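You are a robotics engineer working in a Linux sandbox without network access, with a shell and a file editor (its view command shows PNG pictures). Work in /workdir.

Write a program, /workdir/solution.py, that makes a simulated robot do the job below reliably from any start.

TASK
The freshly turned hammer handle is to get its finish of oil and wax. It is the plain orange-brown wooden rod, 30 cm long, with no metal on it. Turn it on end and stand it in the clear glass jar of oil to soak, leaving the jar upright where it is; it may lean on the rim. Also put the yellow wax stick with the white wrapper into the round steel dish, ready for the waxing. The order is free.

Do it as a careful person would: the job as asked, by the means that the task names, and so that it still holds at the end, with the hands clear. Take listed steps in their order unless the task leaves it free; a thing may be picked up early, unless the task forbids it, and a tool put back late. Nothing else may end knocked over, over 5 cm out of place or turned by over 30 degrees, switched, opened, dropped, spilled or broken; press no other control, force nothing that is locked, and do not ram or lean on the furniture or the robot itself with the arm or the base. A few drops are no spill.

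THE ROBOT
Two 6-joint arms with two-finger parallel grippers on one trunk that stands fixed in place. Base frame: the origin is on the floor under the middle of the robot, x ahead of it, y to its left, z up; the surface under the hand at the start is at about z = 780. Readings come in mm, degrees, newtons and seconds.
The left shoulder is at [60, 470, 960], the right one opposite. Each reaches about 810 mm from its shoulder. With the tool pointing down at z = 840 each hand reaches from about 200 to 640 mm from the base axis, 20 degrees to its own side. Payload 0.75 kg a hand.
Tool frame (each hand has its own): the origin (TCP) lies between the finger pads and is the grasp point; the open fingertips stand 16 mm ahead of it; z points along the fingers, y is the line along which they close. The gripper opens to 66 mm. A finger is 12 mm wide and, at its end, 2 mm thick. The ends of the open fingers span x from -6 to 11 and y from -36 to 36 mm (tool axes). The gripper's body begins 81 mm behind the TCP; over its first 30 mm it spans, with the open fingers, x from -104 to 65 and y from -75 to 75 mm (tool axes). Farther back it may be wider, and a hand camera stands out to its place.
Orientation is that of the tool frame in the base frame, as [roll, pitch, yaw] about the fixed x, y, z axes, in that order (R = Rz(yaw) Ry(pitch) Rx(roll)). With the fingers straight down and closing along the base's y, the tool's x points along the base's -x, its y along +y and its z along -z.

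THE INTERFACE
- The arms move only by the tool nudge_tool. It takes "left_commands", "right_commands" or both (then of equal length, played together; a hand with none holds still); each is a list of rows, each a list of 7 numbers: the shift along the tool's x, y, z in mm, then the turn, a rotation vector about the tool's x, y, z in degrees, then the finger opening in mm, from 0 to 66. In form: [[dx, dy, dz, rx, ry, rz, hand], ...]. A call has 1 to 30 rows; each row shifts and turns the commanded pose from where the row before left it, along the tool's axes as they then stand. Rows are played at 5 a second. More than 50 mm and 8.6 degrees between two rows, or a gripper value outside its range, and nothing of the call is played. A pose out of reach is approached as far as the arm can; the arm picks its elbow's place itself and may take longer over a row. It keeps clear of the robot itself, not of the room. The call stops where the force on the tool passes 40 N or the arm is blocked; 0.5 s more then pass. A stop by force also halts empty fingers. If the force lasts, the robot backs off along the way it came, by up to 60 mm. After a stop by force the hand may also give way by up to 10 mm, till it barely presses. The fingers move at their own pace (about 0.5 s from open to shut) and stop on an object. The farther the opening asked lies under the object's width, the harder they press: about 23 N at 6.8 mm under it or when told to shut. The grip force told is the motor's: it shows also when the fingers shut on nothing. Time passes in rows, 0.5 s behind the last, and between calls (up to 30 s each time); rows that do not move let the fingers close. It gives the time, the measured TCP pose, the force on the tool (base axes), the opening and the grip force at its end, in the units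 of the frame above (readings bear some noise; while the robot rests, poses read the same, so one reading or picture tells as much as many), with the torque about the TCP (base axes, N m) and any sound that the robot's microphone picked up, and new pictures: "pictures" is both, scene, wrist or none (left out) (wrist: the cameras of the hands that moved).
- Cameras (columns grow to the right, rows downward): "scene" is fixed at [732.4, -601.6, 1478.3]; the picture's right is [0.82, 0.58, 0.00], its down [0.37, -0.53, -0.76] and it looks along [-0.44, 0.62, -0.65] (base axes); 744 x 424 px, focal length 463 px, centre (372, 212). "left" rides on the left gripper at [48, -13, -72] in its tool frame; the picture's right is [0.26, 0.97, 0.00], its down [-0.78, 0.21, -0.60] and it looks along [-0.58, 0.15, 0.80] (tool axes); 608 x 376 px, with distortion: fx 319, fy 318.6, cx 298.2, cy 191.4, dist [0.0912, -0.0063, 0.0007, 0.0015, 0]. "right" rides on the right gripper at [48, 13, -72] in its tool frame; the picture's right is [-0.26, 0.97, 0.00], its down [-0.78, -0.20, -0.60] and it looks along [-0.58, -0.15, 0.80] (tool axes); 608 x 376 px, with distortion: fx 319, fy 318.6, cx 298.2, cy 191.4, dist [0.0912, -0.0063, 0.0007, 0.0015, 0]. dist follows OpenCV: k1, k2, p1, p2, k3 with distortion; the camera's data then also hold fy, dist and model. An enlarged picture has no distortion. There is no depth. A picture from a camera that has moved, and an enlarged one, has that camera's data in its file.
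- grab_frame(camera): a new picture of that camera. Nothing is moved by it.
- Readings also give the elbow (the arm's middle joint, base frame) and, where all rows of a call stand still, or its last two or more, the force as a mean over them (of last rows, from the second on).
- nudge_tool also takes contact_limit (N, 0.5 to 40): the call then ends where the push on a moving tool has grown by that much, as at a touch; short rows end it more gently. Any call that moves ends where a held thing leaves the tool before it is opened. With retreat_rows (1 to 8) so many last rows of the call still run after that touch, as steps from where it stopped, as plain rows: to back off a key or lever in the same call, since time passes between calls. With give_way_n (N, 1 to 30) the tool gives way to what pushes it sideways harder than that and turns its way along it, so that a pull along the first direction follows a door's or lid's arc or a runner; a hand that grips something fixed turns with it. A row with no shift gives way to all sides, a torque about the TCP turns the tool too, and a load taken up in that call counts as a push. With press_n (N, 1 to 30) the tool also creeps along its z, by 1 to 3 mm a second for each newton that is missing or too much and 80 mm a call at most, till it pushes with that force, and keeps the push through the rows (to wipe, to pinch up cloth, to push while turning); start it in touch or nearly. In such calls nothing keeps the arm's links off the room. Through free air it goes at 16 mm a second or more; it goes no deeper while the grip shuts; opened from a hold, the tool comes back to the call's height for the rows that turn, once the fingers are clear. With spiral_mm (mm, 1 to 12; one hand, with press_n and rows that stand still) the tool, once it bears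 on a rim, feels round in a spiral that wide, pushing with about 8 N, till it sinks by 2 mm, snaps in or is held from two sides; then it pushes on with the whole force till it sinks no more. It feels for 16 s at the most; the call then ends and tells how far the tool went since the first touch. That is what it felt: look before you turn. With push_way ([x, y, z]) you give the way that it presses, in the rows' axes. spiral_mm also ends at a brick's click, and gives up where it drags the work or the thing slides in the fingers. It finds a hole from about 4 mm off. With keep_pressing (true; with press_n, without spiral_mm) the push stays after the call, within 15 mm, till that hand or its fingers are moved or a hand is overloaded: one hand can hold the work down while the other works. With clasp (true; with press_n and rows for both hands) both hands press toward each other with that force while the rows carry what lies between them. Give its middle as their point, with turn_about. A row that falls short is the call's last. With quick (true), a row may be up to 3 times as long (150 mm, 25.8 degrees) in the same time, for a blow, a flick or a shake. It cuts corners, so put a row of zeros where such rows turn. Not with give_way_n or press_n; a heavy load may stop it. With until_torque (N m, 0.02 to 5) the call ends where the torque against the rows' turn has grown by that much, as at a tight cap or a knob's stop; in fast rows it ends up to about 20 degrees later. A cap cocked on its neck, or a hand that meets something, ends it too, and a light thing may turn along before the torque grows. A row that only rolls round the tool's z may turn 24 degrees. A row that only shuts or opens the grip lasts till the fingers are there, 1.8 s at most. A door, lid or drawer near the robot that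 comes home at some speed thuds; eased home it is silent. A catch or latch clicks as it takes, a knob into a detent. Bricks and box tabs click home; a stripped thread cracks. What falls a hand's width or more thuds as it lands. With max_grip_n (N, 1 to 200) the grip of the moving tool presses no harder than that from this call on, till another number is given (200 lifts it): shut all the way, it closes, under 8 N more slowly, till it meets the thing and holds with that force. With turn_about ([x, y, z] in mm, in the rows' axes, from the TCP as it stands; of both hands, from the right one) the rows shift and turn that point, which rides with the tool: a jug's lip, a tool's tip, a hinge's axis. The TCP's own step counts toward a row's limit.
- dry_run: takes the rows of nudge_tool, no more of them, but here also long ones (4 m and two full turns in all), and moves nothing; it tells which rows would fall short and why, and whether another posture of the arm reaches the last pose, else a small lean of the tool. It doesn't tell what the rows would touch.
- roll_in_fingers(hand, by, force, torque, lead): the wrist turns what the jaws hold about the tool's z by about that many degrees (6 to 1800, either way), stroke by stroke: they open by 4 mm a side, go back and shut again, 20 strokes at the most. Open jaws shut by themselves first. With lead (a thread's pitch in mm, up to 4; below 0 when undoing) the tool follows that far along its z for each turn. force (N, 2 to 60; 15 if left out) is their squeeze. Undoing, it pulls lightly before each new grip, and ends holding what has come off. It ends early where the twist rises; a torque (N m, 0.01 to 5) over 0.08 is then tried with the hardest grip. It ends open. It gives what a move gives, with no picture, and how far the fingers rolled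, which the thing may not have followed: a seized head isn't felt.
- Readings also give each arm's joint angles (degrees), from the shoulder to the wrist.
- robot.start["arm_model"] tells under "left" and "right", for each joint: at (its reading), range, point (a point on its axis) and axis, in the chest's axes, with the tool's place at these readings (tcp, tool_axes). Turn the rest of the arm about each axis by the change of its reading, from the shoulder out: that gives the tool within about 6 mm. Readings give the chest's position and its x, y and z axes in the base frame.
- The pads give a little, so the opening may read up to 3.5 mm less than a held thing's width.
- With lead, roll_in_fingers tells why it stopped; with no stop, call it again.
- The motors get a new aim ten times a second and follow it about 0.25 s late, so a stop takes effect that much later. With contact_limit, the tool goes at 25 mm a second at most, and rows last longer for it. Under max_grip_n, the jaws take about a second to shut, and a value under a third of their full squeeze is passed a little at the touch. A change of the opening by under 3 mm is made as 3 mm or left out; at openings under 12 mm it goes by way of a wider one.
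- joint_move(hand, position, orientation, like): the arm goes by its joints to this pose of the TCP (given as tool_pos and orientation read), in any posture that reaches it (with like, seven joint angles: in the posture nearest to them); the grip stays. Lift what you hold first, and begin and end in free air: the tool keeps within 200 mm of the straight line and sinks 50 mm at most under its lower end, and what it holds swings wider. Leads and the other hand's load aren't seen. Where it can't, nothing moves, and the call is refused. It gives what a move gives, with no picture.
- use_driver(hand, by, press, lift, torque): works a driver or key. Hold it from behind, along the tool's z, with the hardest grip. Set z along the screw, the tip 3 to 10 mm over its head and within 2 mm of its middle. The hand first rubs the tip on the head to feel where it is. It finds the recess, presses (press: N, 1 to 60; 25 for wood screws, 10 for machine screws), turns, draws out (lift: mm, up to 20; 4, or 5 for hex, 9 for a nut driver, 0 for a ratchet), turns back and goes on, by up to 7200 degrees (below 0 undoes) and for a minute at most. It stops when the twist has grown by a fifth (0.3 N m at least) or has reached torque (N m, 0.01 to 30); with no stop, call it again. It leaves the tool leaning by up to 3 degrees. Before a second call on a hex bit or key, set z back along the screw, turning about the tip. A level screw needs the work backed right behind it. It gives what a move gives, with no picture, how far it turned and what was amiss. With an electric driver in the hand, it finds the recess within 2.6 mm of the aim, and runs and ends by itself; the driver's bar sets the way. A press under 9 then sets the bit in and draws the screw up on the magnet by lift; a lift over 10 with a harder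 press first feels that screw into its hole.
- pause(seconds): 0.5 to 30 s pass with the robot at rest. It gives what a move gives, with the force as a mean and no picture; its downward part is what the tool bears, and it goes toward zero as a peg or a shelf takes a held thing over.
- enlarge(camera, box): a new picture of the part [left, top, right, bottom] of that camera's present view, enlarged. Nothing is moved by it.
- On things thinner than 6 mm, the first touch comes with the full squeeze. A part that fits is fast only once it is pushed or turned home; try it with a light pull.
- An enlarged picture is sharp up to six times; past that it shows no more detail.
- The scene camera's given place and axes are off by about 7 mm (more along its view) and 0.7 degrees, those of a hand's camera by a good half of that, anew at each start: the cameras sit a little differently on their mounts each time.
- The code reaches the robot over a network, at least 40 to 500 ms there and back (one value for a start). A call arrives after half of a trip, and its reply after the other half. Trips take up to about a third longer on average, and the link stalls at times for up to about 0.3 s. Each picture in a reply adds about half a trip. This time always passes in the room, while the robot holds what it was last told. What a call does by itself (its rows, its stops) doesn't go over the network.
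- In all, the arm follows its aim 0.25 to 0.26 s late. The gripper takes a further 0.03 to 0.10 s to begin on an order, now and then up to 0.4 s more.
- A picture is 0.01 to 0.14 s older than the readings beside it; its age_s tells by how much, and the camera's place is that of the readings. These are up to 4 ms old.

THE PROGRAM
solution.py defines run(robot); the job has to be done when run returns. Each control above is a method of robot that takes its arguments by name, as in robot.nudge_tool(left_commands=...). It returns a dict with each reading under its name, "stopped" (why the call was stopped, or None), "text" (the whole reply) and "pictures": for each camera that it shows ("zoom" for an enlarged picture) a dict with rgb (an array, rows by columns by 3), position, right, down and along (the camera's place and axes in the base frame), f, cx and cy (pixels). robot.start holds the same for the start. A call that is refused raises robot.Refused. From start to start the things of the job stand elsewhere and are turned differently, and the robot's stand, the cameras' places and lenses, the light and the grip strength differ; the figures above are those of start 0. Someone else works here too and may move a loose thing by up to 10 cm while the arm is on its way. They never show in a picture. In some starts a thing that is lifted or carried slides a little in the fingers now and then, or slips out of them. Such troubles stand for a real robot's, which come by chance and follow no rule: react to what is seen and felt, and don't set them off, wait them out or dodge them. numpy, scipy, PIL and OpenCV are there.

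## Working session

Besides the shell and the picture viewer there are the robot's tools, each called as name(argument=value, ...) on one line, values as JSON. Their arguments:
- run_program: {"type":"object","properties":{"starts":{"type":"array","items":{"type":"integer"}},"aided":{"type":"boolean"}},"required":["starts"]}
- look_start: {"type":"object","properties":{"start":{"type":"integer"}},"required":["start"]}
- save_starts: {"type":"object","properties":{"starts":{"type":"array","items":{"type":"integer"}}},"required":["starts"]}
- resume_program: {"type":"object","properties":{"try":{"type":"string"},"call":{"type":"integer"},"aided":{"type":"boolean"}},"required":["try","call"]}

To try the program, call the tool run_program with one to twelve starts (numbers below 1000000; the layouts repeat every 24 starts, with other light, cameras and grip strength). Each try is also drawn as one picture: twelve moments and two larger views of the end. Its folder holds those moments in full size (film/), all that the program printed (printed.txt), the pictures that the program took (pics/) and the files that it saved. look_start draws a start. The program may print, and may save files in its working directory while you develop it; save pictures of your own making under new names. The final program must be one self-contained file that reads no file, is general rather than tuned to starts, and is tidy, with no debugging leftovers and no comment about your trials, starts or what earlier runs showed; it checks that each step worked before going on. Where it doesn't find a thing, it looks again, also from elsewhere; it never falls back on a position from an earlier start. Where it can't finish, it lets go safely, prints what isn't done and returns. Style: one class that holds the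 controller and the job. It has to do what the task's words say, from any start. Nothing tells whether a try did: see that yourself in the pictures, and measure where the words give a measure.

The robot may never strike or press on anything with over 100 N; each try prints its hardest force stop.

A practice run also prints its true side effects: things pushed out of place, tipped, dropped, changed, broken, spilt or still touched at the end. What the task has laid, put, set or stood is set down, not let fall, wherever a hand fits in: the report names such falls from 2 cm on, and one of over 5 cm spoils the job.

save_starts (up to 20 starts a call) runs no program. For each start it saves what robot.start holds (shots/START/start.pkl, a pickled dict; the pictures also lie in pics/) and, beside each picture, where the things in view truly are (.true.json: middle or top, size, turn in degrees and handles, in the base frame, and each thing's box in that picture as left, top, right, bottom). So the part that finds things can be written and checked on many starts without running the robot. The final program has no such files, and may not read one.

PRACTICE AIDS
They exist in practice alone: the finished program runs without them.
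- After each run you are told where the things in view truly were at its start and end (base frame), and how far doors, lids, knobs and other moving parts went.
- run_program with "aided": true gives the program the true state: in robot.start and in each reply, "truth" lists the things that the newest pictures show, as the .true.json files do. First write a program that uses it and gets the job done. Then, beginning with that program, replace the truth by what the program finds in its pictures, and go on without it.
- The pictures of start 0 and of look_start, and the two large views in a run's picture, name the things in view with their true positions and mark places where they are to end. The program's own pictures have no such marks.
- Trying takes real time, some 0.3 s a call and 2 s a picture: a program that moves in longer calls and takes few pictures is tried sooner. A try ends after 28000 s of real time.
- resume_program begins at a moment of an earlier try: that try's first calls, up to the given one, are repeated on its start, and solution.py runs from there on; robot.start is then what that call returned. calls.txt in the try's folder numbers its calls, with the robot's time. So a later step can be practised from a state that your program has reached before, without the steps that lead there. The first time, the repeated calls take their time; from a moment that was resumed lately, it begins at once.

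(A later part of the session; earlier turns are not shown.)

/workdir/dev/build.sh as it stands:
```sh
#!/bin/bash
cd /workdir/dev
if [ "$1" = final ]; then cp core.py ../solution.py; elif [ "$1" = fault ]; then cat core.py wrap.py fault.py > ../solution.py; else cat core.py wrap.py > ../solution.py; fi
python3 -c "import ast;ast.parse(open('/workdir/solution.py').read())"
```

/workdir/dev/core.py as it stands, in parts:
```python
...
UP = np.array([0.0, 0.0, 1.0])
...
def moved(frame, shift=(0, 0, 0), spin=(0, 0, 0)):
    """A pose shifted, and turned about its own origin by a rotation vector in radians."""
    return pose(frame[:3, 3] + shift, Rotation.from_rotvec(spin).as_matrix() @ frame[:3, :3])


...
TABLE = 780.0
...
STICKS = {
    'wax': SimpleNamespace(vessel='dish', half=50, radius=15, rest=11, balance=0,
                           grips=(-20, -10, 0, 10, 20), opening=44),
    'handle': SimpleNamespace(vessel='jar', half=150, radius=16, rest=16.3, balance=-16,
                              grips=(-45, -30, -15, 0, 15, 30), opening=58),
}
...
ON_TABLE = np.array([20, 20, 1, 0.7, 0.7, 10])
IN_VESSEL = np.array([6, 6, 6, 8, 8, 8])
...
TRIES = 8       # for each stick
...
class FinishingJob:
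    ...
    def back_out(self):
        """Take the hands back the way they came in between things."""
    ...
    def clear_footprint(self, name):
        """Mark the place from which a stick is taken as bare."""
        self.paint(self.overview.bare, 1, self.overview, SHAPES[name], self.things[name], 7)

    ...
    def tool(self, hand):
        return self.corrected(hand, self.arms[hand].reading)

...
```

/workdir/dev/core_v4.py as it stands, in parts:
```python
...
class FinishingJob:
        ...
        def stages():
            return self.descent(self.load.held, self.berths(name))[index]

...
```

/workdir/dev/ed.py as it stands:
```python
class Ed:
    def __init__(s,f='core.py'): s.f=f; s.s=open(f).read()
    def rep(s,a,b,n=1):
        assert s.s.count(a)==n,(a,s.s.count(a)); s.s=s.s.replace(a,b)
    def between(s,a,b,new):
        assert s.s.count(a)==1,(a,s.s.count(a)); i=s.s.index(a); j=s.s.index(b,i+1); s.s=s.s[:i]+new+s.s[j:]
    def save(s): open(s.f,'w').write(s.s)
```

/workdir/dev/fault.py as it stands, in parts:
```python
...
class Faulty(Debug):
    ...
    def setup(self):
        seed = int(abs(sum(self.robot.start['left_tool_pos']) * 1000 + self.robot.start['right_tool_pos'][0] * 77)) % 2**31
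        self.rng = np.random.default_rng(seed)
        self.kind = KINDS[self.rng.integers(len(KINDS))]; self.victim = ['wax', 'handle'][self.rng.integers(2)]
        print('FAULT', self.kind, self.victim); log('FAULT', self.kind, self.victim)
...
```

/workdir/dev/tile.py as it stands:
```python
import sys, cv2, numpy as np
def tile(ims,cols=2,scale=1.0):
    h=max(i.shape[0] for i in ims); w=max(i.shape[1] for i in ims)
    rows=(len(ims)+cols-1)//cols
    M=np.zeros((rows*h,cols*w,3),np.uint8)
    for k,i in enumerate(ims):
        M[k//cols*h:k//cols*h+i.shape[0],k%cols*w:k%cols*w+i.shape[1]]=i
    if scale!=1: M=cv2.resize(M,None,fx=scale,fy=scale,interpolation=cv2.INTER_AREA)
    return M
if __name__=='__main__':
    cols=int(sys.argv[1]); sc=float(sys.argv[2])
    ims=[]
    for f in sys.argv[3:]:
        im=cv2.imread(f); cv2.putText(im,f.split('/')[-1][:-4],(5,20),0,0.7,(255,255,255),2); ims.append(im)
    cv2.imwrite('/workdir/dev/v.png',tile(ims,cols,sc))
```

```bash
cd /workdir; sed -n '15,90p' runs/025_start125/log.txt | cut -c1-220
```

```text
GRASP wax right at 0 tilt -20 lean 12 x1.0 flip 0 6.2s
   #12 swing l [ 26.1 -26.4 106.2   0.7 100.3   3. ] -> [ 0.4 -0.8 -0.2 -0.2 -0.1  0.4] at [ 248.6  380.1 1104. ] gap 66.0 t 17.1
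   #13 fingers r 44 -> 43.9 0.1
   #14 swing r [ 31.7  33.3  71.4  19.3  51.4 -80.4] -> [ 0.2 -1.9  0.7 -0.6  0.3  0.6] at [ 531.3 -102.7  945.2] gap 43.9 t 21.3
[8] #18 refresh() -> False: s:d 0.88/0.87 s:w 0.95/1.00 s:w 0.07/1.00 s:j 0.78/1.00 s:h 0.97/0.85 s:h 0.70/0.87
   #19 push r [  0.   -0.6 -65.7] [-3.1  4.9  0.4] got [  1.   -0.9 -65.6] [-2.8  4.7  0.4] F [-17.1 -10.3   0.6] gap 43.9 z 879.6
[9] #20 look({'wax': 17.5}, ['right'], True) -> True: r:w 0.87/0.81 r:d 0.64/0.72 r:j 0.69/1.00 r:h 0.01/0.01
      bias l [-2.1  6.8 -8.7] [-0.7 -0.1  1.8] r [ 1.  15.8  1.8] [0.4 1.4 2. ]
   #21 push r [  1.6  34.1 -37.8] [-2.9  1.2  2. ] got [  3.7  33.8 -37.4] [-2.6  1.1  2.3] F [-19.5 -15.1   1.4] gap 43.9 z 840.6
[10] #22 look({'wax': 17.5}, ['right'], True) -> True: r:w 0.90/0.75 r:d 0.63/0.64 r:j 0.74/0.81 r:h 0.00/0.00
      bias l [-2.1  6.8 -8.7] [-0.7 -0.1  1.8] r [ 1.5 10.8  1.3] [ 0.8 -0.6  1.9]
   #23 push r [  4.   13.3 -34.3] [-1.4  0.4 -0.7] got [  3.   11.9 -34.5] [-1.2  0.3 -0.7] F [-20.3 -15.6   2.3] gap 43.9 z 805.6
   #24 fingers r 0 -> 24.8 25.7
   #25 push r [-10.6  -0.   54.1] [-0.1  0.1  0.3] got [-14.2  -3.6  23.2] [-2.1  2.4  0.5] F [ 0.7  1.5 -9.2] gap 24.1 z 828.7
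   #26 push r [ 3.6  3.6 30.9] [ 2.  -2.3 -0.2] got [ 4.8  7.1 34.6] [ 2.2 -2.7 -0.2] F [18.9 13.2 -3.8] gap 24.1 z 863.3
PUT
[11] #29 refresh() -> False: s:d 0.86/0.87 s:j 0.77/1.00
SPOT True 2.0
LAY [340.  80.] [-50.  -86.6]
   #30 swing r [ 50.8  39.6  64.2   7.4  56.  -37.4] -> [-0.1  1.  -0.  -0.   0.2 -0.3] at [422.4  15.5 886.9] gap 24.1 t 43.2
   #31 swing r [62.7 44.2 62.2 -0.2 54.2  0.7] -> [-0.1 -1.9  1.1  0.3  0.  -0.3] at [339.   77.4 875. ] gap 24.1 t 44.5
SET DOWN
   #32 push r [  0.6   1.6 -28. ] [-0.  0. -0.] got [  2.9   4.2 -23.6] [ 0.3 -0.4 -0.1] F [1.7 2.7 5.1] gap 24.1 z 851.4
   #33 push r [-2.5 -2.7  0. ] [-0.  0. -0.] got [-3.  -5.  -9.3] [-0.7  0.4 -0. ] F [6.4 9.5 2.1] gap 24.1 z 842.1
   #34 push r [ -0.  -0. -20.] [0. 0. 0.] got [  0.1   1.5 -10.7] [ 0.7 -0.4  0. ] F [2.8 3.5 5.5] gap 24.1 z 831.4
   #35 push r [ -0.  -0. -17.] [0. 0. 0.] got [ -0.3   0.1 -16.4] [0. 0. 0.] F [0.8 1.1 5.3] gap 24.1 z 815.0
   #36 push r [-0. -0. -7.] [0. 0. 0.] got [ 0.3  0.7 -4.7] [ 0.1 -0.2 -0. ] F [0.6 0.6 8. ] gap 24.1 z 810.3
   #37 push r [-0. -0. -7.] [0. 0. 0.] got [ 0.8  1.7 -0.3] [ 0.5 -0.3  0. ] F [-0.6 -2.2 11.7] gap 24.1 z 810.0
   #38 push r [ 0.  0. 13.] [0. 0. 0.] got [-0.5 -0.8 -0.1] [-0.3  0.1 -0. ] F [-3.5 -6.7  1.8] gap 24.1 z 809.9
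   #39 fingers r 44 -> 43.9 0.0
   #40 push r [ 0.  0. 70.] [0. 0. 0.] got [-3.1 -5.1 42.8] [-2.6  1.4 -0. ] F [ 0.7  1.7 -9.1] gap 43.9 z 852.1
   #41 push r [ 3.1  5.1 27.2] [ 2.6 -1.4  0. ] got [ 3.8  7.4 26.8] [ 2.4 -1.3  0.1] F [ 4.6  9.3 -5.8] gap 43.9 z 878.9
   #42 swing r [ 22.1 -28.3 109.5   0.7  99.5  -4.7] -> [ 0.2 -0.8 -0.2 -0.1 -0.3 -0.2] at [ 249.2 -379.9 1103.9] gap 43.9 t 61.6
[12] #44 find('dish', None) -> None: s:d 0.88/0.87
      at [450.8 232.4 780. ] [100.   0.   0.] False
[13] #46 find('wax', None) -> None: s:w 0.98/1.00 s:w 0.06/1.00 s:w 0.13/1.00 s:w 0.15/1.00 s:w 0.16/0.85
      at [341.   80.8 791. ] [-50.9 -86.1   0. ] False
[14] #47 find('jar', None) -> None: s:j 0.80/1.00
      at [538.1  96.9 780. ] [100.   0.   0.] False
[15] #49 find('handle', None) -> None: s:h 0.97/1.00 s:h 0.64/1.00 s:h 0.13/1.00 s:h 0.26/1.00
      at [ 393.5 -156.1  796.3] [ -1.2 100.    0. ] False
GRASP wax left at 0 tilt 0 lean 0 x-1.0 flip 0 4.0s
   #50 fingers l 44 -> 43.9 0.0
   #51 swing l [ 53.2  25.4  80.    0.2  70.2 -65.8] -> [-0.1 -2.2  1.  -0.2 -0.   0.5] at [347.7  90.3 930.8] gap 43.9 t 72.9
[16] #55 refresh() -> False: s:d 0.90/0.87 s:j 0.80/1.00 s:h 0.97/1.00 s:h 0.67/1.00 s:w 0.98/1.00 s:w 0.13/1.00
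   #56 push l [ -1.   -0.1 -55.8] [ 4.9  3.8 -0.5] got [  0.1  -0.7 -54.8] [ 4.8  3.5 -0.8] F [-8.3 10.3  2.5] gap 43.9 z 876.0
[17] #57 look({'wax': 17.5}, ['left'], True) -> True: l:w 0.95/0.92 l:d 0.00/0.00 l:j 0.01/0.16 l:h 0.00/0.59
      bias l [ -3.2  11.8 -14.4] [-1.4 -1.5  1.1] r [ 1.9 15.6  3.4] [-1.4  2.9  0.9]
   #58 push l [ -8.1 -18.3 -35.2] [ 1.8  0.2 -0.4] got [ -8.8 -17.  -37.4] [ 2.   0.6 -0.3] F [-9.1 13.7  1.9] gap 43.9 z 832.9
[18] #59 look({'wax': 17.5}, ['left'], True) -> True: l:w 0.94/0.84 l:d 0.00/0.00 l:j 0.00/0.00 l:h 0.00/0.00
      bias l [ -2.2  11.  -13.8] [-0.6 -2.1  1.3] r [ 1.9 15.6  3.4] [-1.4  2.9  0.9]
   #60 push l [  2.2   3.9 -33.4] [-0. -0.  0.] got [  2.7  -1.  -28.7] [-0.6 -0.5  0.1] F [ 1.2 -1.9  5.7] gap 43.9 z 804.8
   #61 push l [-0.5  4.9 -4.7] [ 0. -0.  0.] got [-1.7  5.1 -7.6] [0.3 0.3 0. ] F [ 3.3 -5.2  4.2] gap 43.9 z 797.2
   #62 push l [ 1.2 -0.2  2.9] [ 0. -0. -0.] got [ 0.8  1.  -0.2] [ 0.1 -0.  -0.1] F [-0.2  1.2  0.7] gap 43.9 z 797.0
   #63 push l [ 0.4 -1.2  3.1] [ 0. -0.  0.] got [-0.8  0.8  0.6] [0.4 0.2 0. ] F [-6.7  9.4 -0.5] gap 43.9 z 797.6
   #64 push l [ 1.2 -2.   2.5] [-0. -0.  0.] got [ 1.7 -1.9  4.1] [-0.1 -0.   0.1] F [-9.3 11.8 -0.6] gap 43.9 z 801.7
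   #65 fingers l 0 -> 24.1 24.8
   #66 push l [-1.2  0.7 51.4] [-0.  -1.5  0.3] got [-1.9  5.3 30.2] [ 1.7 -0.2  0.1] F [ 1.6 -1.2 -9.8] gap 24.1 z 833.9
   #67 push l [ 0.7 -4.6 21.2] [-1.8 -1.3  0.1] got [ 1.2 -6.  20.7] [-1.7 -1.2  0.4] F [ 0.8 -2.1 -8.7] gap 24.1 z 854.6
PUT
[19] #70 refresh() -> False: s:d 0.87/0.87 s:j 0.80/1.00 s:h 0.97/1.00 s:h 0.66/1.00
   #71 fingers r 66.0 -> 66.0 0.0
   #72 swing r [ 32.3  23.4  77.1  38.9  63.9 -77. ] -> [-0.2 -2.   0.9 -0.4  0.3  0.2] at [ 446.   -81.5 1019. ] gap 66.0 t 95.5
[20] #74 look({'dish': 18}, ['scene', 'right'], False) -> True: s:d 0.90/0.87 r:d 0.62/1.00
      bias l [ -2.2  11.  -13.8] [-0.6 -2.1  1.3] r [3.9 8.9 8.7] [ 0.9 -2.1  0.4]
      held [ 0.2 -0.  12.7] axis [-100.     0.     1.2] rel [-108.9 -154.    65.3] dir [-50.6 -86.3  -1.3]
   #75 swing l [ 47.8  28.6  77.1 -24.3  78.8 -62.6] -> [ 0.2  0.6  0.1  0.4 -0.5 -0.2] at [434.6 181.3 911.8] gap 24.1 t 98.4
   #76 swing l [ 46.3  27.9  78.2 -29.4  79.9 -60. ] -> [ 0.2  0.5 -0.1  0.4 -0.4 -0. ] at [449.3 206.4 920.7] gap 24.1 t 99.3
   #77 swing l [ 45.9  30.6  80.5 -34.1  81.7 -63.4] -> [ 0.2 -2.   0.   0.5 -0.5  0.2] at [451.9 229.6 917.7] gap 24.1 t 100.3
[21] #80 look({'wax': 60, 'dish': 18}, ['scene', 'right', 'left'], False) -> True: s:w 0.48/0.58 s:d 0.91/0.61 r:w 0.89/0.35 r:d 0.64/0.98 l:w 0.76/0.45 l:d 0.27/0.17
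      bias l [  2.2  13.5 -13.7] [-1.2 -0.6 -0.3] r [11.8  3.4  3.9] [-0.6 -3.1  0.9]
      held [ 1.5  0.  11. ] axis [-100.     0.     0.7] rel [  9.7   5.7 130.3] dir [-36.4 -74.8 -55.5]
      berth [-41.5 -71.8 -55.9] cost [0.4 0.4]
   #81 stopped: stopped in row 3 (left hand): the held thing left the tool; the commanded pose is now the 
SETBACK RuntimeError('the wax slipped out of the fingers')
   #82 fingers l 44 -> 44.2 0.0
```

```bash
cd /workdir; ls runs/025_start125 | head -60 | tr '\n' ' '; sed -n '90,100p' runs/025_start125/log.txt | cut -c1-220; sed -n 78,90p runs/025_start125/calls.txt; cd dev; python3 tile.py 2 0.9 ../runs/025_start125/d21_0.jpg ../runs/025_start125/d21_1.jpg ../runs/025_start125/d21_2.jpg ../runs/025_start125/d22_0.jpg
```

```text
calls.txt d00_0.jpg d01_0.jpg d02_0.jpg d03_0.jpg d03_1.jpg d04_0.jpg d05_0.jpg d05_1.jpg d06_0.jpg d07_0.jpg d08_0.jpg d08_1.jpg d08_2.jpg d08_3.jpg d09_0.jpg d10_0.jpg d11_0.jpg d11_1.jpg d12_0.jpg d13_0.jpg d13_1.jpg d14_0.jpg d15_0.jpg d15_1.jpg d16_0.jpg d16_1.jpg d16_2.jpg d16_3.jpg d17_0.jpg d18_0.jpg d19_0.jpg d19_1.jpg d19_2.jpg d20_0.jpg d20_1.jpg d21_0.jpg d21_1.jpg d21_2.jpg d21_3.jpg d21_4.jpg d21_5.jpg d22_0.jpg d23_0.jpg d23_1.jpg d23_2.jpg d23_3.jpg d23_4.jpg d24_0.jpg d25_0.jpg d25_1.jpg d26_0.jpg d26_1.jpg d26_2.jpg d27_0.jpg d28_0.jpg d29_0.jpg d29_1.jpg d30_0.jpg d30_1.jpg    #82 fingers l 44 -> 44.2 0.0
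   #83 push l [ 1.  -6.3 52.7] [-3.4 -1.6  0.2] got [ 1.  -5.4 39.4] [-2.  -0.6  0.3] F [ 1.1 -0.5 -9.4] gap 44.2 z 934.3
   #84 swing l [ 27.7 -26.1 105.    1.2 101.6   2.6] -> [ 0.3 -0.6 -0.3 -0.3 -0.  -0.2] at [ 249.   380.5 1104.1] gap 44.2 t 112.4
   #85 swing r [ 26.4 -28.  109.9  -0.5 101.3   0.4] -> [ 0.2 -0.9 -0.2  0.2 -0.5 -0.4] at [ 249.  -378.8 1103.5] gap 66.0 t 114.3
[22] #87 find('dish', None) -> None: s:d 0.80/0.86
      at [451.1 233.6 780. ] [100.   0.   0.] False
[23] #92 find('wax', None) -> None: s:w 0.52/0.76 s:w 0.22/0.73 s:w 0.28/1.00 s:w 0.03/1.00 s:w 0.22/1.00 s:w 0.15/1.00 s:w 0.41/0.65 s:w 0.20/0.66 s:w 0.49/1.00 s:w 0.52/0.84 s:w 0.69/0.95
      at [452.1 240.2 811.8] [-51.4 -71.1 -48. ] True
[24] #93 find('jar', None) -> None: s:j 0.80/1.00
      at [538.1  96.8 780. ] [100.   0.   0.] False
[25] #95 find('handle', None) -> None: s:h 0.97/1.00 s:h 0.67/1.00 s:h 0.12/1.00 s:h 0.28/1.00
78 100.4 s enlarge
79 100.7 s enlarge
80 100.9 s enlarge
81 106.6 s nudge_tool
82 108.9 s nudge_tool
83 110.5 s nudge_tool
84 112.4 s joint_move
85 114.3 s joint_move
86 114.4 s enlarge
87 114.7 s enlarge
88 116.7 s enlarge
89 117.2 s enlarge
90 117.6 s enlarge
```

View /workdir/dev/v.png

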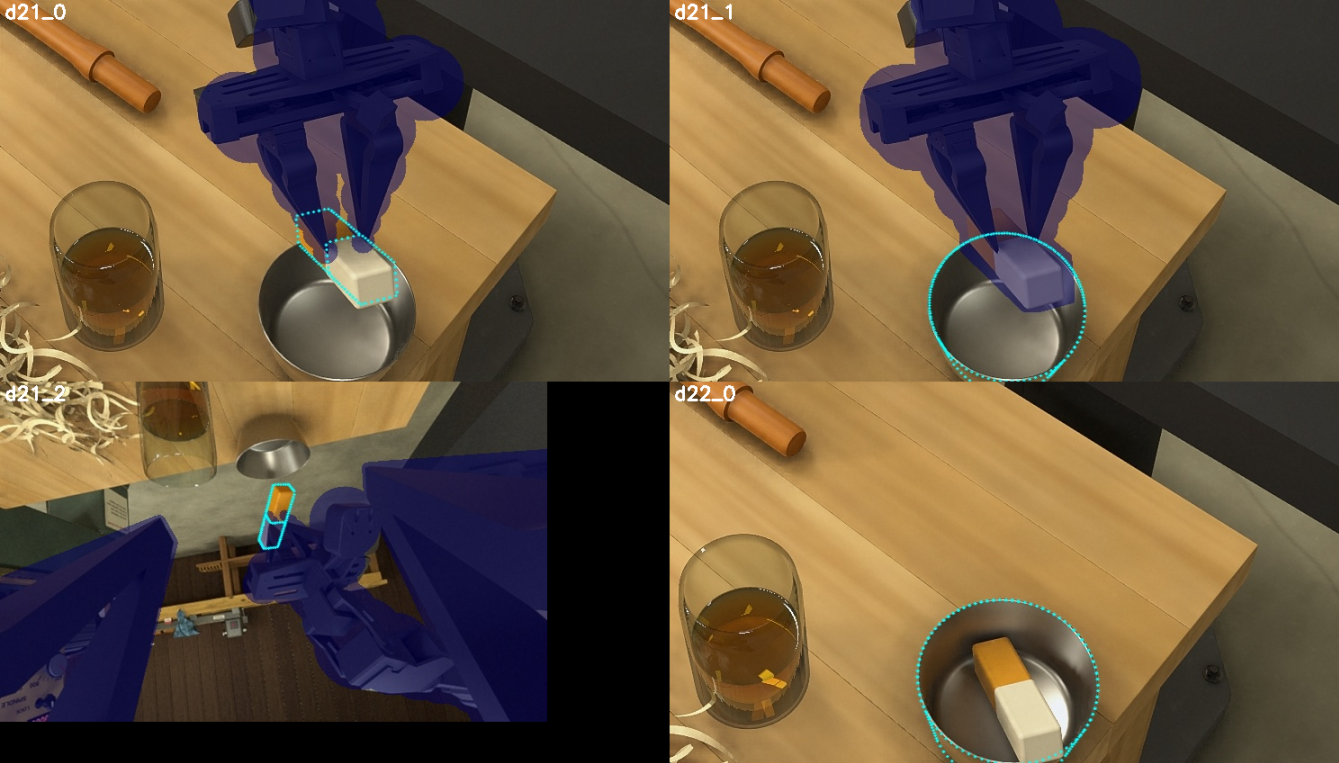

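```bash
cd /workdir; for d in $(ls runs | cut -d_ -f1 | sort -u); do n=$(ls -d runs/${d}_* | wc -l); f=$(grep -l FAULT runs/${d}_*/printed.txt 2>/dev/null | wc -l); echo "== $d n=$n fault=$f"; if [ $f = 0 ]; then grep -i "slip\|moved\|not where" runs/${d}_*/printed.txt | cut -c1-150 | head -8; fi; done 2>&1 | grep -v "^== .* n=1 " | head -70; echo; grep -l "left the tool" runs/*/log.txt | tr '\n' ' '
```

```text
== 004 n=10 fault=0
== 005 n=3 fault=0
== 007 n=6 fault=0
== 008 n=12 fault=0
runs/008_start47/printed.txt:Setback: the wax is not where it was
runs/008_start47/printed.txt:Setback: something was moved
runs/008_start52/printed.txt:Setback: something was moved
runs/008_start52/printed.txt:Setback: something was moved
runs/008_start52/printed.txt:Setback: something was moved
runs/008_start52/printed.txt:Setback: something was moved
runs/008_start52/printed.txt:Setback: something was moved
runs/008_start52/printed.txt:Setback: something was moved
refused [ 47.2  46.5  54.2 -31.2 -27.4  26.5] True it found no way there; nothing moved
refused [ 47.4  46.   54.6 -30.2 -25.2  28. ] True it found no way there; nothing moved
refused [ 47.7  45.4  55.1 -29.2 -23.1  29.6] True it found no way there; nothing moved
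refused [ 47.2  46.5  54.2 -31.2 -27.4  26.5] False it found no way there; nothing moved
refused [ 51.8  35.7  62.7 -11.6  15.7  57.1] True it found no way there; nothing moved
== 011 n=12 fault=0
== 012 n=12 fault=0
runs/012_start89/printed.txt:Setback: the handle slipped out of the fingers
== 018 n=12 fault=0
== 019 n=12 fault=0
runs/019_start103/printed.txt:Setback: something was moved
== 021 n=12 fault=12
== 022 n=12 fault=12
== 023 n=12 fault=12
== 024 n=12 fault=0
== 025 n=12 fault=0
runs/025_start125/printed.txt:Setback: the wax slipped out of the fingers

runs/012_start89/log.txt runs/025_start125/log.txt 
```

```bash
cd /workdir/dev && cp core.py core_v7.py && python3 - <<'EOF'
from ed import Ed
e=Ed()
R=e.rep
R("""        self.load = None        # what is held""","""        self.dropped = set()    # sticks that slipped from a height and were not taken up again
        self.load = None        # what is held""")
R("""            print(f'Done: the {name} is in the {stick.vessel}.' if name in self.done else
                  f'Not done: the {name} is not seen in the {stick.vessel}.')
""","""            if name not in self.done:
                print(f'Not done: the {name} is not seen in the {stick.vessel}.')
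            elif name in self.dropped:
                print(f'Not done as asked: the {name} fell into the {stick.vessel}.')
            else:
                print(f'Done: the {name} is in the {stick.vessel}.')
""")
R("""            left = [name for name in STICKS if name not in self.done and self.tries[name] < TRIES]
            if not left:
                return True
            self.tries[left[0]] += 1
""","""            # Wax that fell into the dish is put in anew; the handle is not drawn out of the oil.
            finished = self.done - (self.dropped & {'wax'})
            left = [name for name in STICKS if name not in finished and self.tries[name] < TRIES]
            if not left:
                return True
            self.tries[left[0]] += 2 if left[0] in self.done else 1
""")
R("""        self.clear_footprint(name)
        arm.way_out = self.things[name] @ stages[-1]
        self.back_out()
""","""        self.clear_footprint(name)
        arm.way_out = moved(self.tool(hand), UP * (75 if name in self.done else 55))
        self.done.discard(name)
        self.dropped.discard(name)
        self.back_out()
""")
R("""                self.load = None
                del self.things[name]
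                raise RuntimeError(f'the {name} slipped out of the fingers')
""","""                self.load = None
                if self.things.pop(name)[2, 3] > TABLE + 75:
                    self.dropped.add(name)
                raise RuntimeError(f'the {name} slipped out of the fingers')
""")
R("""        self.things[name] = fit.pose
        self.done.add(name)
""","""        self.things[name], self.doubt[name] = fit.pose, 8
        self.done.add(name)
""")
R("""            play = ON_TABLE * [doubt, doubt, 1, 1, 1, doubt]
""","""            play = IN_VESSEL if name in self.done else ON_TABLE * [doubt, doubt, 1, 1, 1, doubt]
""")
e.save()
EOF
awk 'length>100{print NR": "$0}' core.py; sed -i "s/^KINDS = .*/KINDS = ['drop-over']/; s/self.victim = \['wax', 'handle'\]\[self.rng.integers(2)\]/self.victim = 'wax'/" fault.py; ./build.sh; echo ok
```

```text
ok
```

run_program(starts=[125])

```text
start 125: the program ran to its end; ended at 199 s after 150 calls; force stops 0; side effects: none; picture: runs/026_start125/film.png
truly, at the start (base frame, mm): hammer handle middle [393.0, -170.0, 796.0], turned 0.0 degrees; jar of finishing oil middle [539.0, 87.0, 835.0], turned -160.0 degrees; wax stick middle [543.0, -73.0, 791.0], turned -80.0 degrees; steel oil dish middle [450.0, 222.0, 803.0], turned 72.0 degrees; centre punch middle [517.0, -228.0, 786.0], turned -86.0 degrees; caliper leg middle [596.0, -211.0, 784.0], turned to 0.0 degrees (shut 0.0, open 45.0); outside calipers middle [645.0, -236.0, 781.0], turned -90.0 degrees
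truly, at the end (base frame, mm): hammer handle middle [538.0, 85.0, 934.0], turned 72.0 degrees; jar of finishing oil middle [539.0, 87.0, 835.0], turned -160.0 degrees; wax stick middle [453.0, 233.0, 818.0], turned -105.0 degrees; steel oil dish middle [450.0, 222.0, 803.0], turned 72.0 degrees; coarse sanding block middle [530.0, -440.0, 795.0], turned -94.0 degrees
truly, parts that move: caliper leg turns from 0 (shut) to 45 (open) degrees: 0 at the start, 0 to 0 on the way, 0 at the end
Done: the wax is in the dish.
Done: the handle is in the jar.
```

```bash
cd /workdir; sed -n '15,100p' runs/026_start125/log.txt | grep -v "bias\|find(\|  at \[" | cut -c1-200 | sed -n '30,75p'; grep -n "" runs/025_start125/calls.txt | sed -n '1,3p'
```

```text
   #41 push r [ 0.  0. 16.] [0. 0. 0.] got [-1.2 -2.3  0.1] [-0.8  0.4 -0. ] F [-2.5 -6.   2.6] gap 24.1 z 805.4
   #42 fingers r 44 -> 44.2 0.0
   #43 push r [ 0.  0. 70.] [0. 0. 0.] got [-1.5 -3.4 44.4] [-2.1  1.2  0. ] F [-0.3  0.5 -9. ] gap 44.2 z 848.4
   #44 push r [ 1.5  3.4 25.6] [ 2.1 -1.2 -0. ] got [ 1.6  3.9 24.4] [ 1.8 -0.8 -0.1] F [-0.5  0.8 -9.5] gap 44.2 z 872.8
   #45 swing r [ 23.4 -27.2 108.4  -0.1 101.   -4.4] -> [ 0.3 -0.8 -0.2 -0.1 -0.3  0.3] at [ 248.8 -379.9 1104.4] gap 44.2 t 61.4
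GRASP wax left at 0 tilt 0 lean 0 x-1.0 flip 0 0.9s
   #53 fingers l 44 -> 43.9 0.1
   #54 swing l [ 55.8  30.4  70.8   0.   74.6 -63.8] -> [ 0.  -2.1  0.9 -0.1  0.1  0.4] at [347.3  53.8 933.5] gap 43.9 t 72.0
[16] #58 refresh() -> False: s:d 0.89/0.87 s:j 0.80/1.00 s:h 0.97/1.00 s:h 0.66/1.00 s:w 0.98/1.00 s:w 0.12/1.00
   #59 push l [ -0.4   0.1 -58.5] [ 4.9  3.5 -0.5] got [  0.4  -2.1 -57.8] [ 4.7  3.2 -0.8] F [-11.3  16.3  -1.3] gap 43.9 z 875.7
[17] #60 look({'wax': 17.5}, ['left'], True) -> True: l:w 0.96/0.92 l:d 0.00/0.00 l:j 0.00/0.00 l:h 0.04/0.47
   #61 push l [ -5.1 -19.2 -38. ] [ 0. -0.  0.] got [ -5.1 -16.3 -38.3] [ 0.4  0.2 -0.1] F [-9.5 17.7  1.8] gap 43.9 z 834.7
   #62 push l [-0.  -2.9  0. ] [ 0. -0.  0.] got [ 0.2 -4.3 -1.3] [-0.3 -0.1 -0. ] F [-10.1  18.1   0.8] gap 43.9 z 833.4
[18] #63 look({'wax': 17.5}, ['left'], True) -> True: l:w 0.92/0.81 l:d 0.00/0.00 l:j 0.00/0.00 l:h 0.05/0.02
   #64 push l [  1.6   6.6 -33.6] [ 1.5 -1.5  0.8] got [  2.6   4.4 -29.5] [ 1.1 -1.5  1. ] F [ 2.1 -2.5  4.7] gap 43.9 z 804.1
   #65 push l [-1.   2.2 -4.1] [ 0. -0. -0.] got [-1.6  2.1 -5.7] [ 0.1  0.  -0.1] F [ 2.3 -4.6  4.5] gap 43.9 z 798.4
   #66 fingers l 0 -> 24.1 24.8
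   #67 push l [ 0.  0. 55.] [0. 0. 0.] got [-2.9  5.5 28.8] [2.5 1.5 0.2] F [ 2.6 -2.9 -8.7] gap 24.1 z 826.9
   #68 push l [ 2.9 -5.5 26.2] [-2.5 -1.5 -0.2] got [ 3.9 -6.5 25.4] [-2.4 -1.5 -0.3] F [ 0.9 -1.5 -9.7] gap 24.1 z 852.3
PUT
[19] #71 refresh() -> False: s:d 0.89/0.87 s:j 0.79/1.00 s:h 0.97/1.00 s:h 0.65/1.00
   #72 fingers r 66.0 -> 66.0 0.1
   #73 swing r [ 32.4  24.3  75.3  38.1  64.5 -75.7] -> [-0.2 -1.9  0.8 -0.5  0.5  0.4] at [ 446.4  -81.3 1019. ] gap 66.0 t 92.4
[20] #75 look({'dish': 18}, ['scene', 'right'], False) -> True: s:d 0.89/0.87 r:d 0.69/0.75
      held [0.3 0.  7.1] axis [-100.    -0.     0.5] rel [-108.1 -190.3   69.2] dir [-50.8 -86.2  -0.1]
   #76 swing l [ 48.4  33.2  72.4 -27.9  96.8 -54.3] -> [ 0.2  0.6 -0.2  0.5 -0.5 -0.2] at [414.4 215.2 915.7] gap 24.1 t 95.3
   #77 swing l [ 44.5  35.6  72.6 -30.7  90.6 -54.2] -> [ 0.1 -1.7 -0.3  0.5  0.5 -0.1] at [451.3 234.1 913. ] gap 24.1 t 96.2
[21] #80 look({'wax': 60, 'dish': 18}, ['scene', 'right', 'left'], False) -> True: s:w 0.62/0.53 s:d 0.90/0.56 r:w 0.61/0.25 r:d 0.63/0.97 l:w 0.67/0.39 l:d 0.28/0.14
      held [1.2 0.  7.8] axis [-100.    -0.    -0.4] rel [  6.    9.2 128.1] dir [-20.  -82.2 -53.4]
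      berth [-21.5 -80.1 -55.9] cost [0.5 0.5]
   #81 push l [ -3.8  -1.3 -61.1] [ 2.1  1.1 -0.2] got [ -2.4   0.3 -59.5] [ 1.8  0.9 -0.4] F [ 1.4 -1.3  4.9] gap 24.1 z 853.9
[22] #84 look({'wax': 24, 'dish': 18}, ['scene', 'right', 'left'], False) -> True: s:w 0.50/0.36 s:d 0.88/0.45 r:w 0.09/0.04 r:d 0.80/0.45 l:w 0.78/0.39 l:d 0.56/0.32
      held [0.9 0.  8.1] axis [-100.    -0.    -1.3] rel [ 3.1 11.  70.4] dir [-21.8 -79.8 -56.3]
      berth [-21.5 -80.1 -55.9] cost [0.5 0.5]
SET DOWN
   #85 push l [ -0.  -0. -20.] [0. 0. 0.] got [ -0.5  -0.5 -21.4] [ 0.  -0.   0.1] F [ 2.1 -1.3  5.8] gap 24.1 z 834.5
   #86 push l [-0. -0. -7.] [0. 0. 0.] got [-0.1 -0.6 -6.8] [-0.   0.  -0.1] F [ 2.  -1.6  4.3] gap 24.1 z 827.7
   #87 push l [-0. -0. -7.] [0. 0. 0.] got [ 1.   0.5 -1.5] [ 0.3 -0.2 -0.4] F [ 0.2  0.1 11.1] gap 24.1 z 826.2
   #88 push l [0.  0.  9.5] [0. 0. 0.] got [-0.8  0.7  0. ] [0.1 0.1 0.2] F [-4.8  6.2  1. ] gap 24.1 z 826.2
   #89 fingers l 44 -> 44.2 0.1
   #90 push l [ 0.  0. 70.] [0. 0. 0.] got [-1.7  1.9 51. ] [ 1.7  1.7 -0. ] F [ 0.1  0.  -8.5] gap 44.2 z 877.5
   #91 push l [ 1.7 -1.9 19. ] [-1.7 -1.7  0. ] got [ 2.1 -1.9 20.2] [-1.8 -1.8 -0. ] F [ 2.1 -1.9 -8.4] gap 44.2 z 897.7
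1:1 0.1 s enlarge
2:2 0.5 s enlarge
3:3 0.8 s enlarge
```

```bash
cd /workdir/dev && ./build.sh fault && grep -n "^KINDS\|self.victim = " ../solution.py
```

```text
1549:KINDS = ['drop-over']
1555:        self.kind = KINDS[self.rng.integers(len(KINDS))]; self.victim = 'wax'
```

run_program(starts=[233,234,235,236,237,238,239,240], aided=true)

```text
start 233: the program ran to its end; ended at 241 s after 206 calls; force stops 0; side effects: wax stick was dropped, not set down; wax stick was let fall 8 cm into its place; picture: runs/027_start233/film.png
truly, at the start (base frame, mm): hammer handle middle [393.0, -170.0, 796.0], turned 0.0 degrees; jar of finishing oil middle [622.0, 52.0, 835.0], turned 178.0 degrees; wax stick middle [519.0, -89.0, 791.0], turned 167.0 degrees; steel oil dish middle [412.0, 168.0, 803.0], turned 94.0 degrees; centre punch middle [517.0, -228.0, 786.0], turned -86.0 degrees; caliper leg middle [596.0, -211.0, 784.0], turned to 0.0 degrees (shut 0.0, open 45.0); outside calipers middle [645.0, -236.0, 781.0], turned -90.0 degrees; coarse sanding block middle [530.0, -440.0, 795.0], turned -94.0 degrees
truly, at the end (base frame, mm): hammer handle middle [647.0, 69.0, 932.0], turned 52.0 degrees; jar of finishing oil middle [622.0, 52.0, 835.0], turned 178.0 degrees; wax stick middle [433.0, 231.0, 817.0], turned -115.0 degrees; steel oil dish middle [424.0, 225.0, 803.0], turned 94.0 degrees; coarse sanding block middle [530.0, -440.0, 795.0], turned -94.0 degrees
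truly, parts that move: caliper leg turns from 0 (shut) to 45 (open) degrees: 0 at the start, 0 to 0 on the way, 0 at the end; tool rest lock lever turns from 0 (shut) to 90 (open) degrees: 0 at the start, 0 to 0 on the way, 0 at the end; banjo lock lever turns from 0 (shut) to 50 (open) degrees: -0 at the start, -0 to -0 on the way, -0 at the end; tool rest turns from -25 (shut) to 25 (open) degrees: 0 at the start, 0 to 0 on the way, 0 at the end; tool rest post slides from -24 (shut) to 25 (open) mm: -0 at the start, -0 to -0 on the way, -0 at the end
FAULT drop-over wax
INJECT drop at [429. 257. 907.]
Setback: the wax slipped out of the fingers
Setback: the wax is not where it was
Setback: the wax is not where it was
Setback: the wax is not where it was
Not done as asked: the wax fell into the dish.
Done: the handle is in the jar.

start 234: the program ran to its end; ended at 266 s after 203 calls; force stops 0; side effects: wax stick was dropped, not set down; wax stick was let fall 8 cm into its place; picture: runs/027_start234/film.png
truly, at the start (base frame, mm): hammer handle middle [393.0, -120.0, 796.0], turned 0.0 degrees; jar of finishing oil middle [584.0, 78.0, 835.0], turned 26.0 degrees; wax stick middle [506.0, -69.0, 791.0], turned 29.0 degrees; steel oil dish middle [457.0, 219.0, 803.0], turned 103.0 degrees; centre punch middle [517.0, -178.0, 786.0], turned -86.0 degrees
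truly, at the end (base frame, mm): hammer handle middle [589.0, 73.0, 934.0], turned 54.0 degrees; jar of finishing oil middle [584.0, 78.0, 835.0], turned 26.0 degrees; wax stick middle [469.0, 225.0, 817.0], turned 45.0 degrees; steel oil dish middle [460.0, 219.0, 803.0], turned 106.0 degrees; coarse sanding block middle [530.0, -390.0, 795.0], turned -94.0 degrees
truly, parts that move: caliper leg turns from 0 (shut) to 45 (open) degrees: 0 at the start, 0 to 0 on the way, 0 at the end; tool rest lock lever turns from 0 (shut) to 90 (open) degrees: 0 at the start, 0 to 0 on the way, 0 at the end; banjo lock lever turns from 0 (shut) to 50 (open) degrees: -0 at the start, -0 to -0 on the way, -0 at the end
FAULT drop-over wax
INJECT drop at [462. 225. 904.]
Setback: the wax slipped out of the fingers
Done: the wax is in the dish.
Done: the handle is in the jar.

start 235: the program ran to its end; ended at 235 s after 151 calls; force stops 0; side effects: wax stick was dropped, not set down; wax stick was let fall 7 cm into its place; picture: runs/027_start235/film.png
truly, at the start (base frame, mm): hammer handle middle [393.0, -120.0, 796.0], turned 0.0 degrees; jar of finishing oil middle [524.0, 106.0, 835.0], turned -173.0 degrees; wax stick middle [528.0, 23.0, 791.0], turned -14.0 degrees; steel oil dish middle [338.0, 211.0, 803.0], turned -70.0 degrees; centre punch middle [517.0, -178.0, 786.0], turned -86.0 degrees; caliper leg middle [596.0, -162.0, 784.0], turned to 0.0 degrees (shut 0.0, open 45.0)
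truly, at the end (base frame, mm): hammer handle middle [525.0, 101.0, 934.0], turned 73.0 degrees; jar of finishing oil middle [524.0, 106.0, 835.0], turned -173.0 degrees; wax stick middle [327.0, 207.0, 817.0], turned 15.0 degrees; steel oil dish middle [337.0, 210.0, 803.0], turned -70.0 degrees; coarse sanding block middle [530.0, -390.0, 795.0], turned -94.0 degrees
truly, parts that move: caliper leg turns from 0 (shut) to 45 (open) degrees: 0 at the start, 0 to 0 on the way, 0 at the end; tool rest lock lever turns from 0 (shut) to 90 (open) degrees: 0 at the start, 0 to 0 on the way, 0 at the end
FAULT drop-over wax
INJECT drop at [328. 199. 895.]
Setback: the wax slipped out of the fingers
Done: the wax is in the dish.
Done: the handle is in the jar.

start 236: the program ran to its end; ended at 231 s after 200 calls; force stops 2, the hardest at 40 N; side effects: wax stick was dropped, not set down; wax stick was let fall 8 cm into its place; picture: runs/027_start236/film.png
truly, at the start (base frame, mm): hammer handle middle [393.0, -120.0, 796.0], turned 0.0 degrees; jar of finishing oil middle [593.0, 148.0, 835.0], turned -46.0 degrees; wax stick middle [573.0, -20.0, 791.0], turned 66.0 degrees; steel oil dish middle [366.0, 170.0, 803.0], turned 110.0 degrees; centre punch middle [517.0, -178.0, 786.0], turned -86.0 degrees; caliper leg middle [596.0, -161.0, 784.0], turned to 0.0 degrees (shut 0.0, open 45.0)
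truly, at the end (base frame, mm): hammer handle middle [599.0, 144.0, 934.0], turned -4.0 degrees; jar of finishing oil middle [593.0, 148.0, 835.0], turned -46.0 degrees; wax stick middle [369.0, 186.0, 818.0], turned 77.0 degrees; steel oil dish middle [365.0, 172.0, 803.0], turned 110.0 degrees; coarse sanding block middle [530.0, -390.0, 795.0], turned -94.0 degrees
truly, parts that move: caliper leg turns from 0 (shut) to 45 (open) degrees: 0 at the start, 0 to 0 on the way, 0 at the end; banjo lock lever turns from 0 (shut) to 50 (open) degrees: -0 at the start, -0 to -0 on the way, -0 at the end; tool rest lock lever turns from 0 (shut) to 90 (open) degrees: 0 at the start, 0 to 0 on the way, 0 at the end
FAULT drop-over wax
INJECT drop at [362. 176. 903.]
Setback: the wax slipped out of the fingers
Setback: the left arm was stopped: stopped (left hand): the force on the tool passed its limit at 40 N (the readings are from after the stop); the commanded pose is now the measured one
Setback: the left arm was stopped: stopped (left hand): the force on the tool passed its limit at 40 N (the readings are from after the stop); the commanded pose is now the measured one
Done: the wax is in the dish.
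Done: the handle is in the jar.

start 237: the program ran to its end; ended at 247 s after 179 calls; force stops 0; side effects: wax stick was dropped, not set down; wax stick was let fall 6 cm into its place; picture: runs/027_start237/film.png
truly, at the start (base frame, mm): hammer handle middle [393.0, -170.0, 796.0], turned 0.0 degrees; jar of finishing oil middle [615.0, 16.0, 835.0], turned -159.0 degrees; wax stick middle [517.0, -11.0, 791.0], turned -118.0 degrees; steel oil dish middle [333.0, 189.0, 803.0], turned -2.0 degrees; centre punch middle [517.0, -228.0, 786.0], turned -86.0 degrees
truly, at the end (base frame, mm): hammer handle middle [632.0, 43.0, 927.0], turned 41.0 degrees; jar of finishing oil middle [615.0, 15.0, 835.0], turned -160.0 degrees; wax stick middle [331.0, 197.0, 817.0], turned -76.0 degrees; steel oil dish middle [333.0, 188.0, 803.0], turned -2.0 degrees; coarse sanding block middle [530.0, -440.0, 795.0], turned -94.0 degrees; centre punch middle [517.0, -228.0, 786.0], turned -86.0 degrees
truly, parts that move: caliper leg turns from 0 (shut) to 45 (open) degrees: 0 at the start, 0 to 0 on the way, 0 at the end; left bench drawer slides from 0 (shut) to 340 (open) mm: 0 at the start, 0 to 0 on the way, 0 at the end; banjo lock lever turns from 0 (shut) to 50 (open) degrees: -0 at the start, -0 to -0 on the way, -0 at the end; tool rest lock lever turns from 0 (shut) to 90 (open) degrees: 0 at the start, 0 to 0 on the way, 0 at the end; tool rest turns from -25 (shut) to 25 (open) degrees: 0 at the start, 0 to 0 on the way, 0 at the end; tool rest post slides from -24 (shut) to 25 (open) mm: -0 at the start, -0 to -0 on the way, -0 at the end
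FAULT drop-over wax
Setback: the right hand stays 24 mm short of its goal
INJECT drop at [336. 190. 888.]
Setback: the wax slipped out of the fingers
Done: the wax is in the dish.
Done: the handle is in the jar.

start 238: the program ran to its end; ended at 215 s after 177 calls; force stops 0; side effects: wax stick was dropped, not set down; wax stick was let fall 8 cm into its place; picture: runs/027_start238/film.png
truly, at the start (base frame, mm): hammer handle middle [393.0, -220.0, 796.0], turned 0.0 degrees; jar of finishing oil middle [498.0, 91.0, 835.0], turned -80.0 degrees; wax stick middle [525.0, -147.0, 791.0], turned -171.0 degrees; steel oil dish middle [356.0, 60.0, 803.0], turned -129.0 degrees; centre punch middle [517.0, -278.0, 786.0], turned -86.0 degrees; caliper leg middle [596.0, -262.0, 784.0], turned to 0.0 degrees (shut 0.0, open 45.0)
truly, at the end (base frame, mm): hammer handle middle [499.0, 85.0, 934.0], turned 46.0 degrees; jar of finishing oil middle [498.0, 91.0, 835.0], turned -80.0 degrees; wax stick middle [367.0, 65.0, 817.0], turned -174.0 degrees; steel oil dish middle [357.0, 60.0, 803.0], turned -130.0 degrees; centre punch middle [517.0, -278.0, 786.0], turned -86.0 degrees
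truly, parts that move: caliper leg turns from 0 (shut) to 45 (open) degrees: 0 at the start, 0 to 0 on the way, 0 at the end
FAULT drop-over wax
INJECT drop at [366.  56. 911.]
Setback: the wax slipped out of the fingers
Setback: this way to the wax is too tight
Done: the wax is in the dish.
Done: the handle is in the jar.

start 239: the program ran to its end; ended at 196 s after 154 calls; force stops 0; side effects: wax stick was dropped, not set down; wax stick was let fall 7 cm into its place; picture: runs/027_start239/film.png
truly, at the start (base frame, mm): hammer handle middle [393.0, -220.0, 796.0], turned 0.0 degrees; jar of finishing oil middle [604.0, 17.0, 835.0], turned -55.0 degrees; wax stick middle [519.0, -95.0, 791.0], turned -35.0 degrees; steel oil dish middle [298.0, 174.0, 803.0], turned 31.0 degrees; centre punch middle [517.0, -278.0, 786.0], turned -86.0 degrees; caliper leg middle [596.0, -261.0, 784.0], turned to 0.0 degrees (shut 0.0, open 45.0)
truly, at the end (base frame, mm): hammer handle middle [602.0, 11.0, 934.0], turned 77.0 degrees; jar of finishing oil middle [604.0, 17.0, 835.0], turned -55.0 degrees; wax stick middle [304.0, 180.0, 817.0], turned -152.0 degrees; steel oil dish middle [296.0, 174.0, 803.0], turned 30.0 degrees; coarse sanding block middle [530.0, -490.0, 795.0], turned -94.0 degrees; centre punch middle [517.0, -278.0, 786.0], turned -86.0 degrees
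truly, parts that move: caliper leg turns from 0 (shut) to 45 (open) degrees: 0 at the start, 0 to 0 on the way, 0 at the end; tool rest lock lever turns from 0 (shut) to 90 (open) degrees: 0 at the start, 0 to 0 on the way, 0 at the end; banjo lock lever turns from 0 (shut) to 50 (open) degrees: -0 at the start, -0 to -0 on the way, -0 at the end; tool rest post slides from -24 (shut) to 25 (open) mm: -0 at the start, -0 to -0 on the way, -0 at the end
FAULT drop-over wax
INJECT drop at [318. 169. 914.]
Setback: the wax slipped out of the fingers
Done: the wax is in the dish.
Done: the handle is in the jar.

start 240: the program ran to its end; ended at 241 s after 157 calls; force stops 0; side effects: wax stick was dropped, not set down; wax stick was let fall 6 cm into its place; picture: runs/027_start240/film.png
truly, at the start (base frame, mm): hammer handle middle [393.0, -220.0, 796.0], turned 0.0 degrees; jar of finishing oil middle [532.0, 104.0, 835.0], turned 59.0 degrees; wax stick middle [580.0, -40.0, 791.0], turned 70.0 degrees; steel oil dish middle [297.0, 132.0, 803.0], turned -40.0 degrees; centre punch middle [517.0, -278.0, 786.0], turned -86.0 degrees; caliper leg middle [596.0, -261.0, 784.0], turned to 0.0 degrees (shut 0.0, open 45.0)
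truly, at the end (base frame, mm): hammer handle middle [527.0, 98.0, 934.0], turned 78.0 degrees; jar of finishing oil middle [532.0, 104.0, 835.0], turned 59.0 degrees; wax stick middle [291.0, 137.0, 817.0], turned 136.0 degrees; steel oil dish middle [297.0, 132.0, 803.0], turned -40.0 degrees; coarse sanding block middle [530.0, -490.0, 795.0], turned -94.0 degrees; centre punch middle [517.0, -278.0, 786.0], turned -86.0 degrees
truly, parts that move: caliper leg turns from 0 (shut) to 45 (open) degrees: 0 at the start, 0 to 0 on the way, 0 at the end; tool rest lock lever turns from 0 (shut) to 90 (open) degrees: 0 at the start, 0 to 0 on the way, 0 at the end
FAULT drop-over wax
INJECT drop at [286. 146. 908.]
Setback: the wax slipped out of the fingers
Done: the wax is in the dish.
Done: the handle is in the jar.
```

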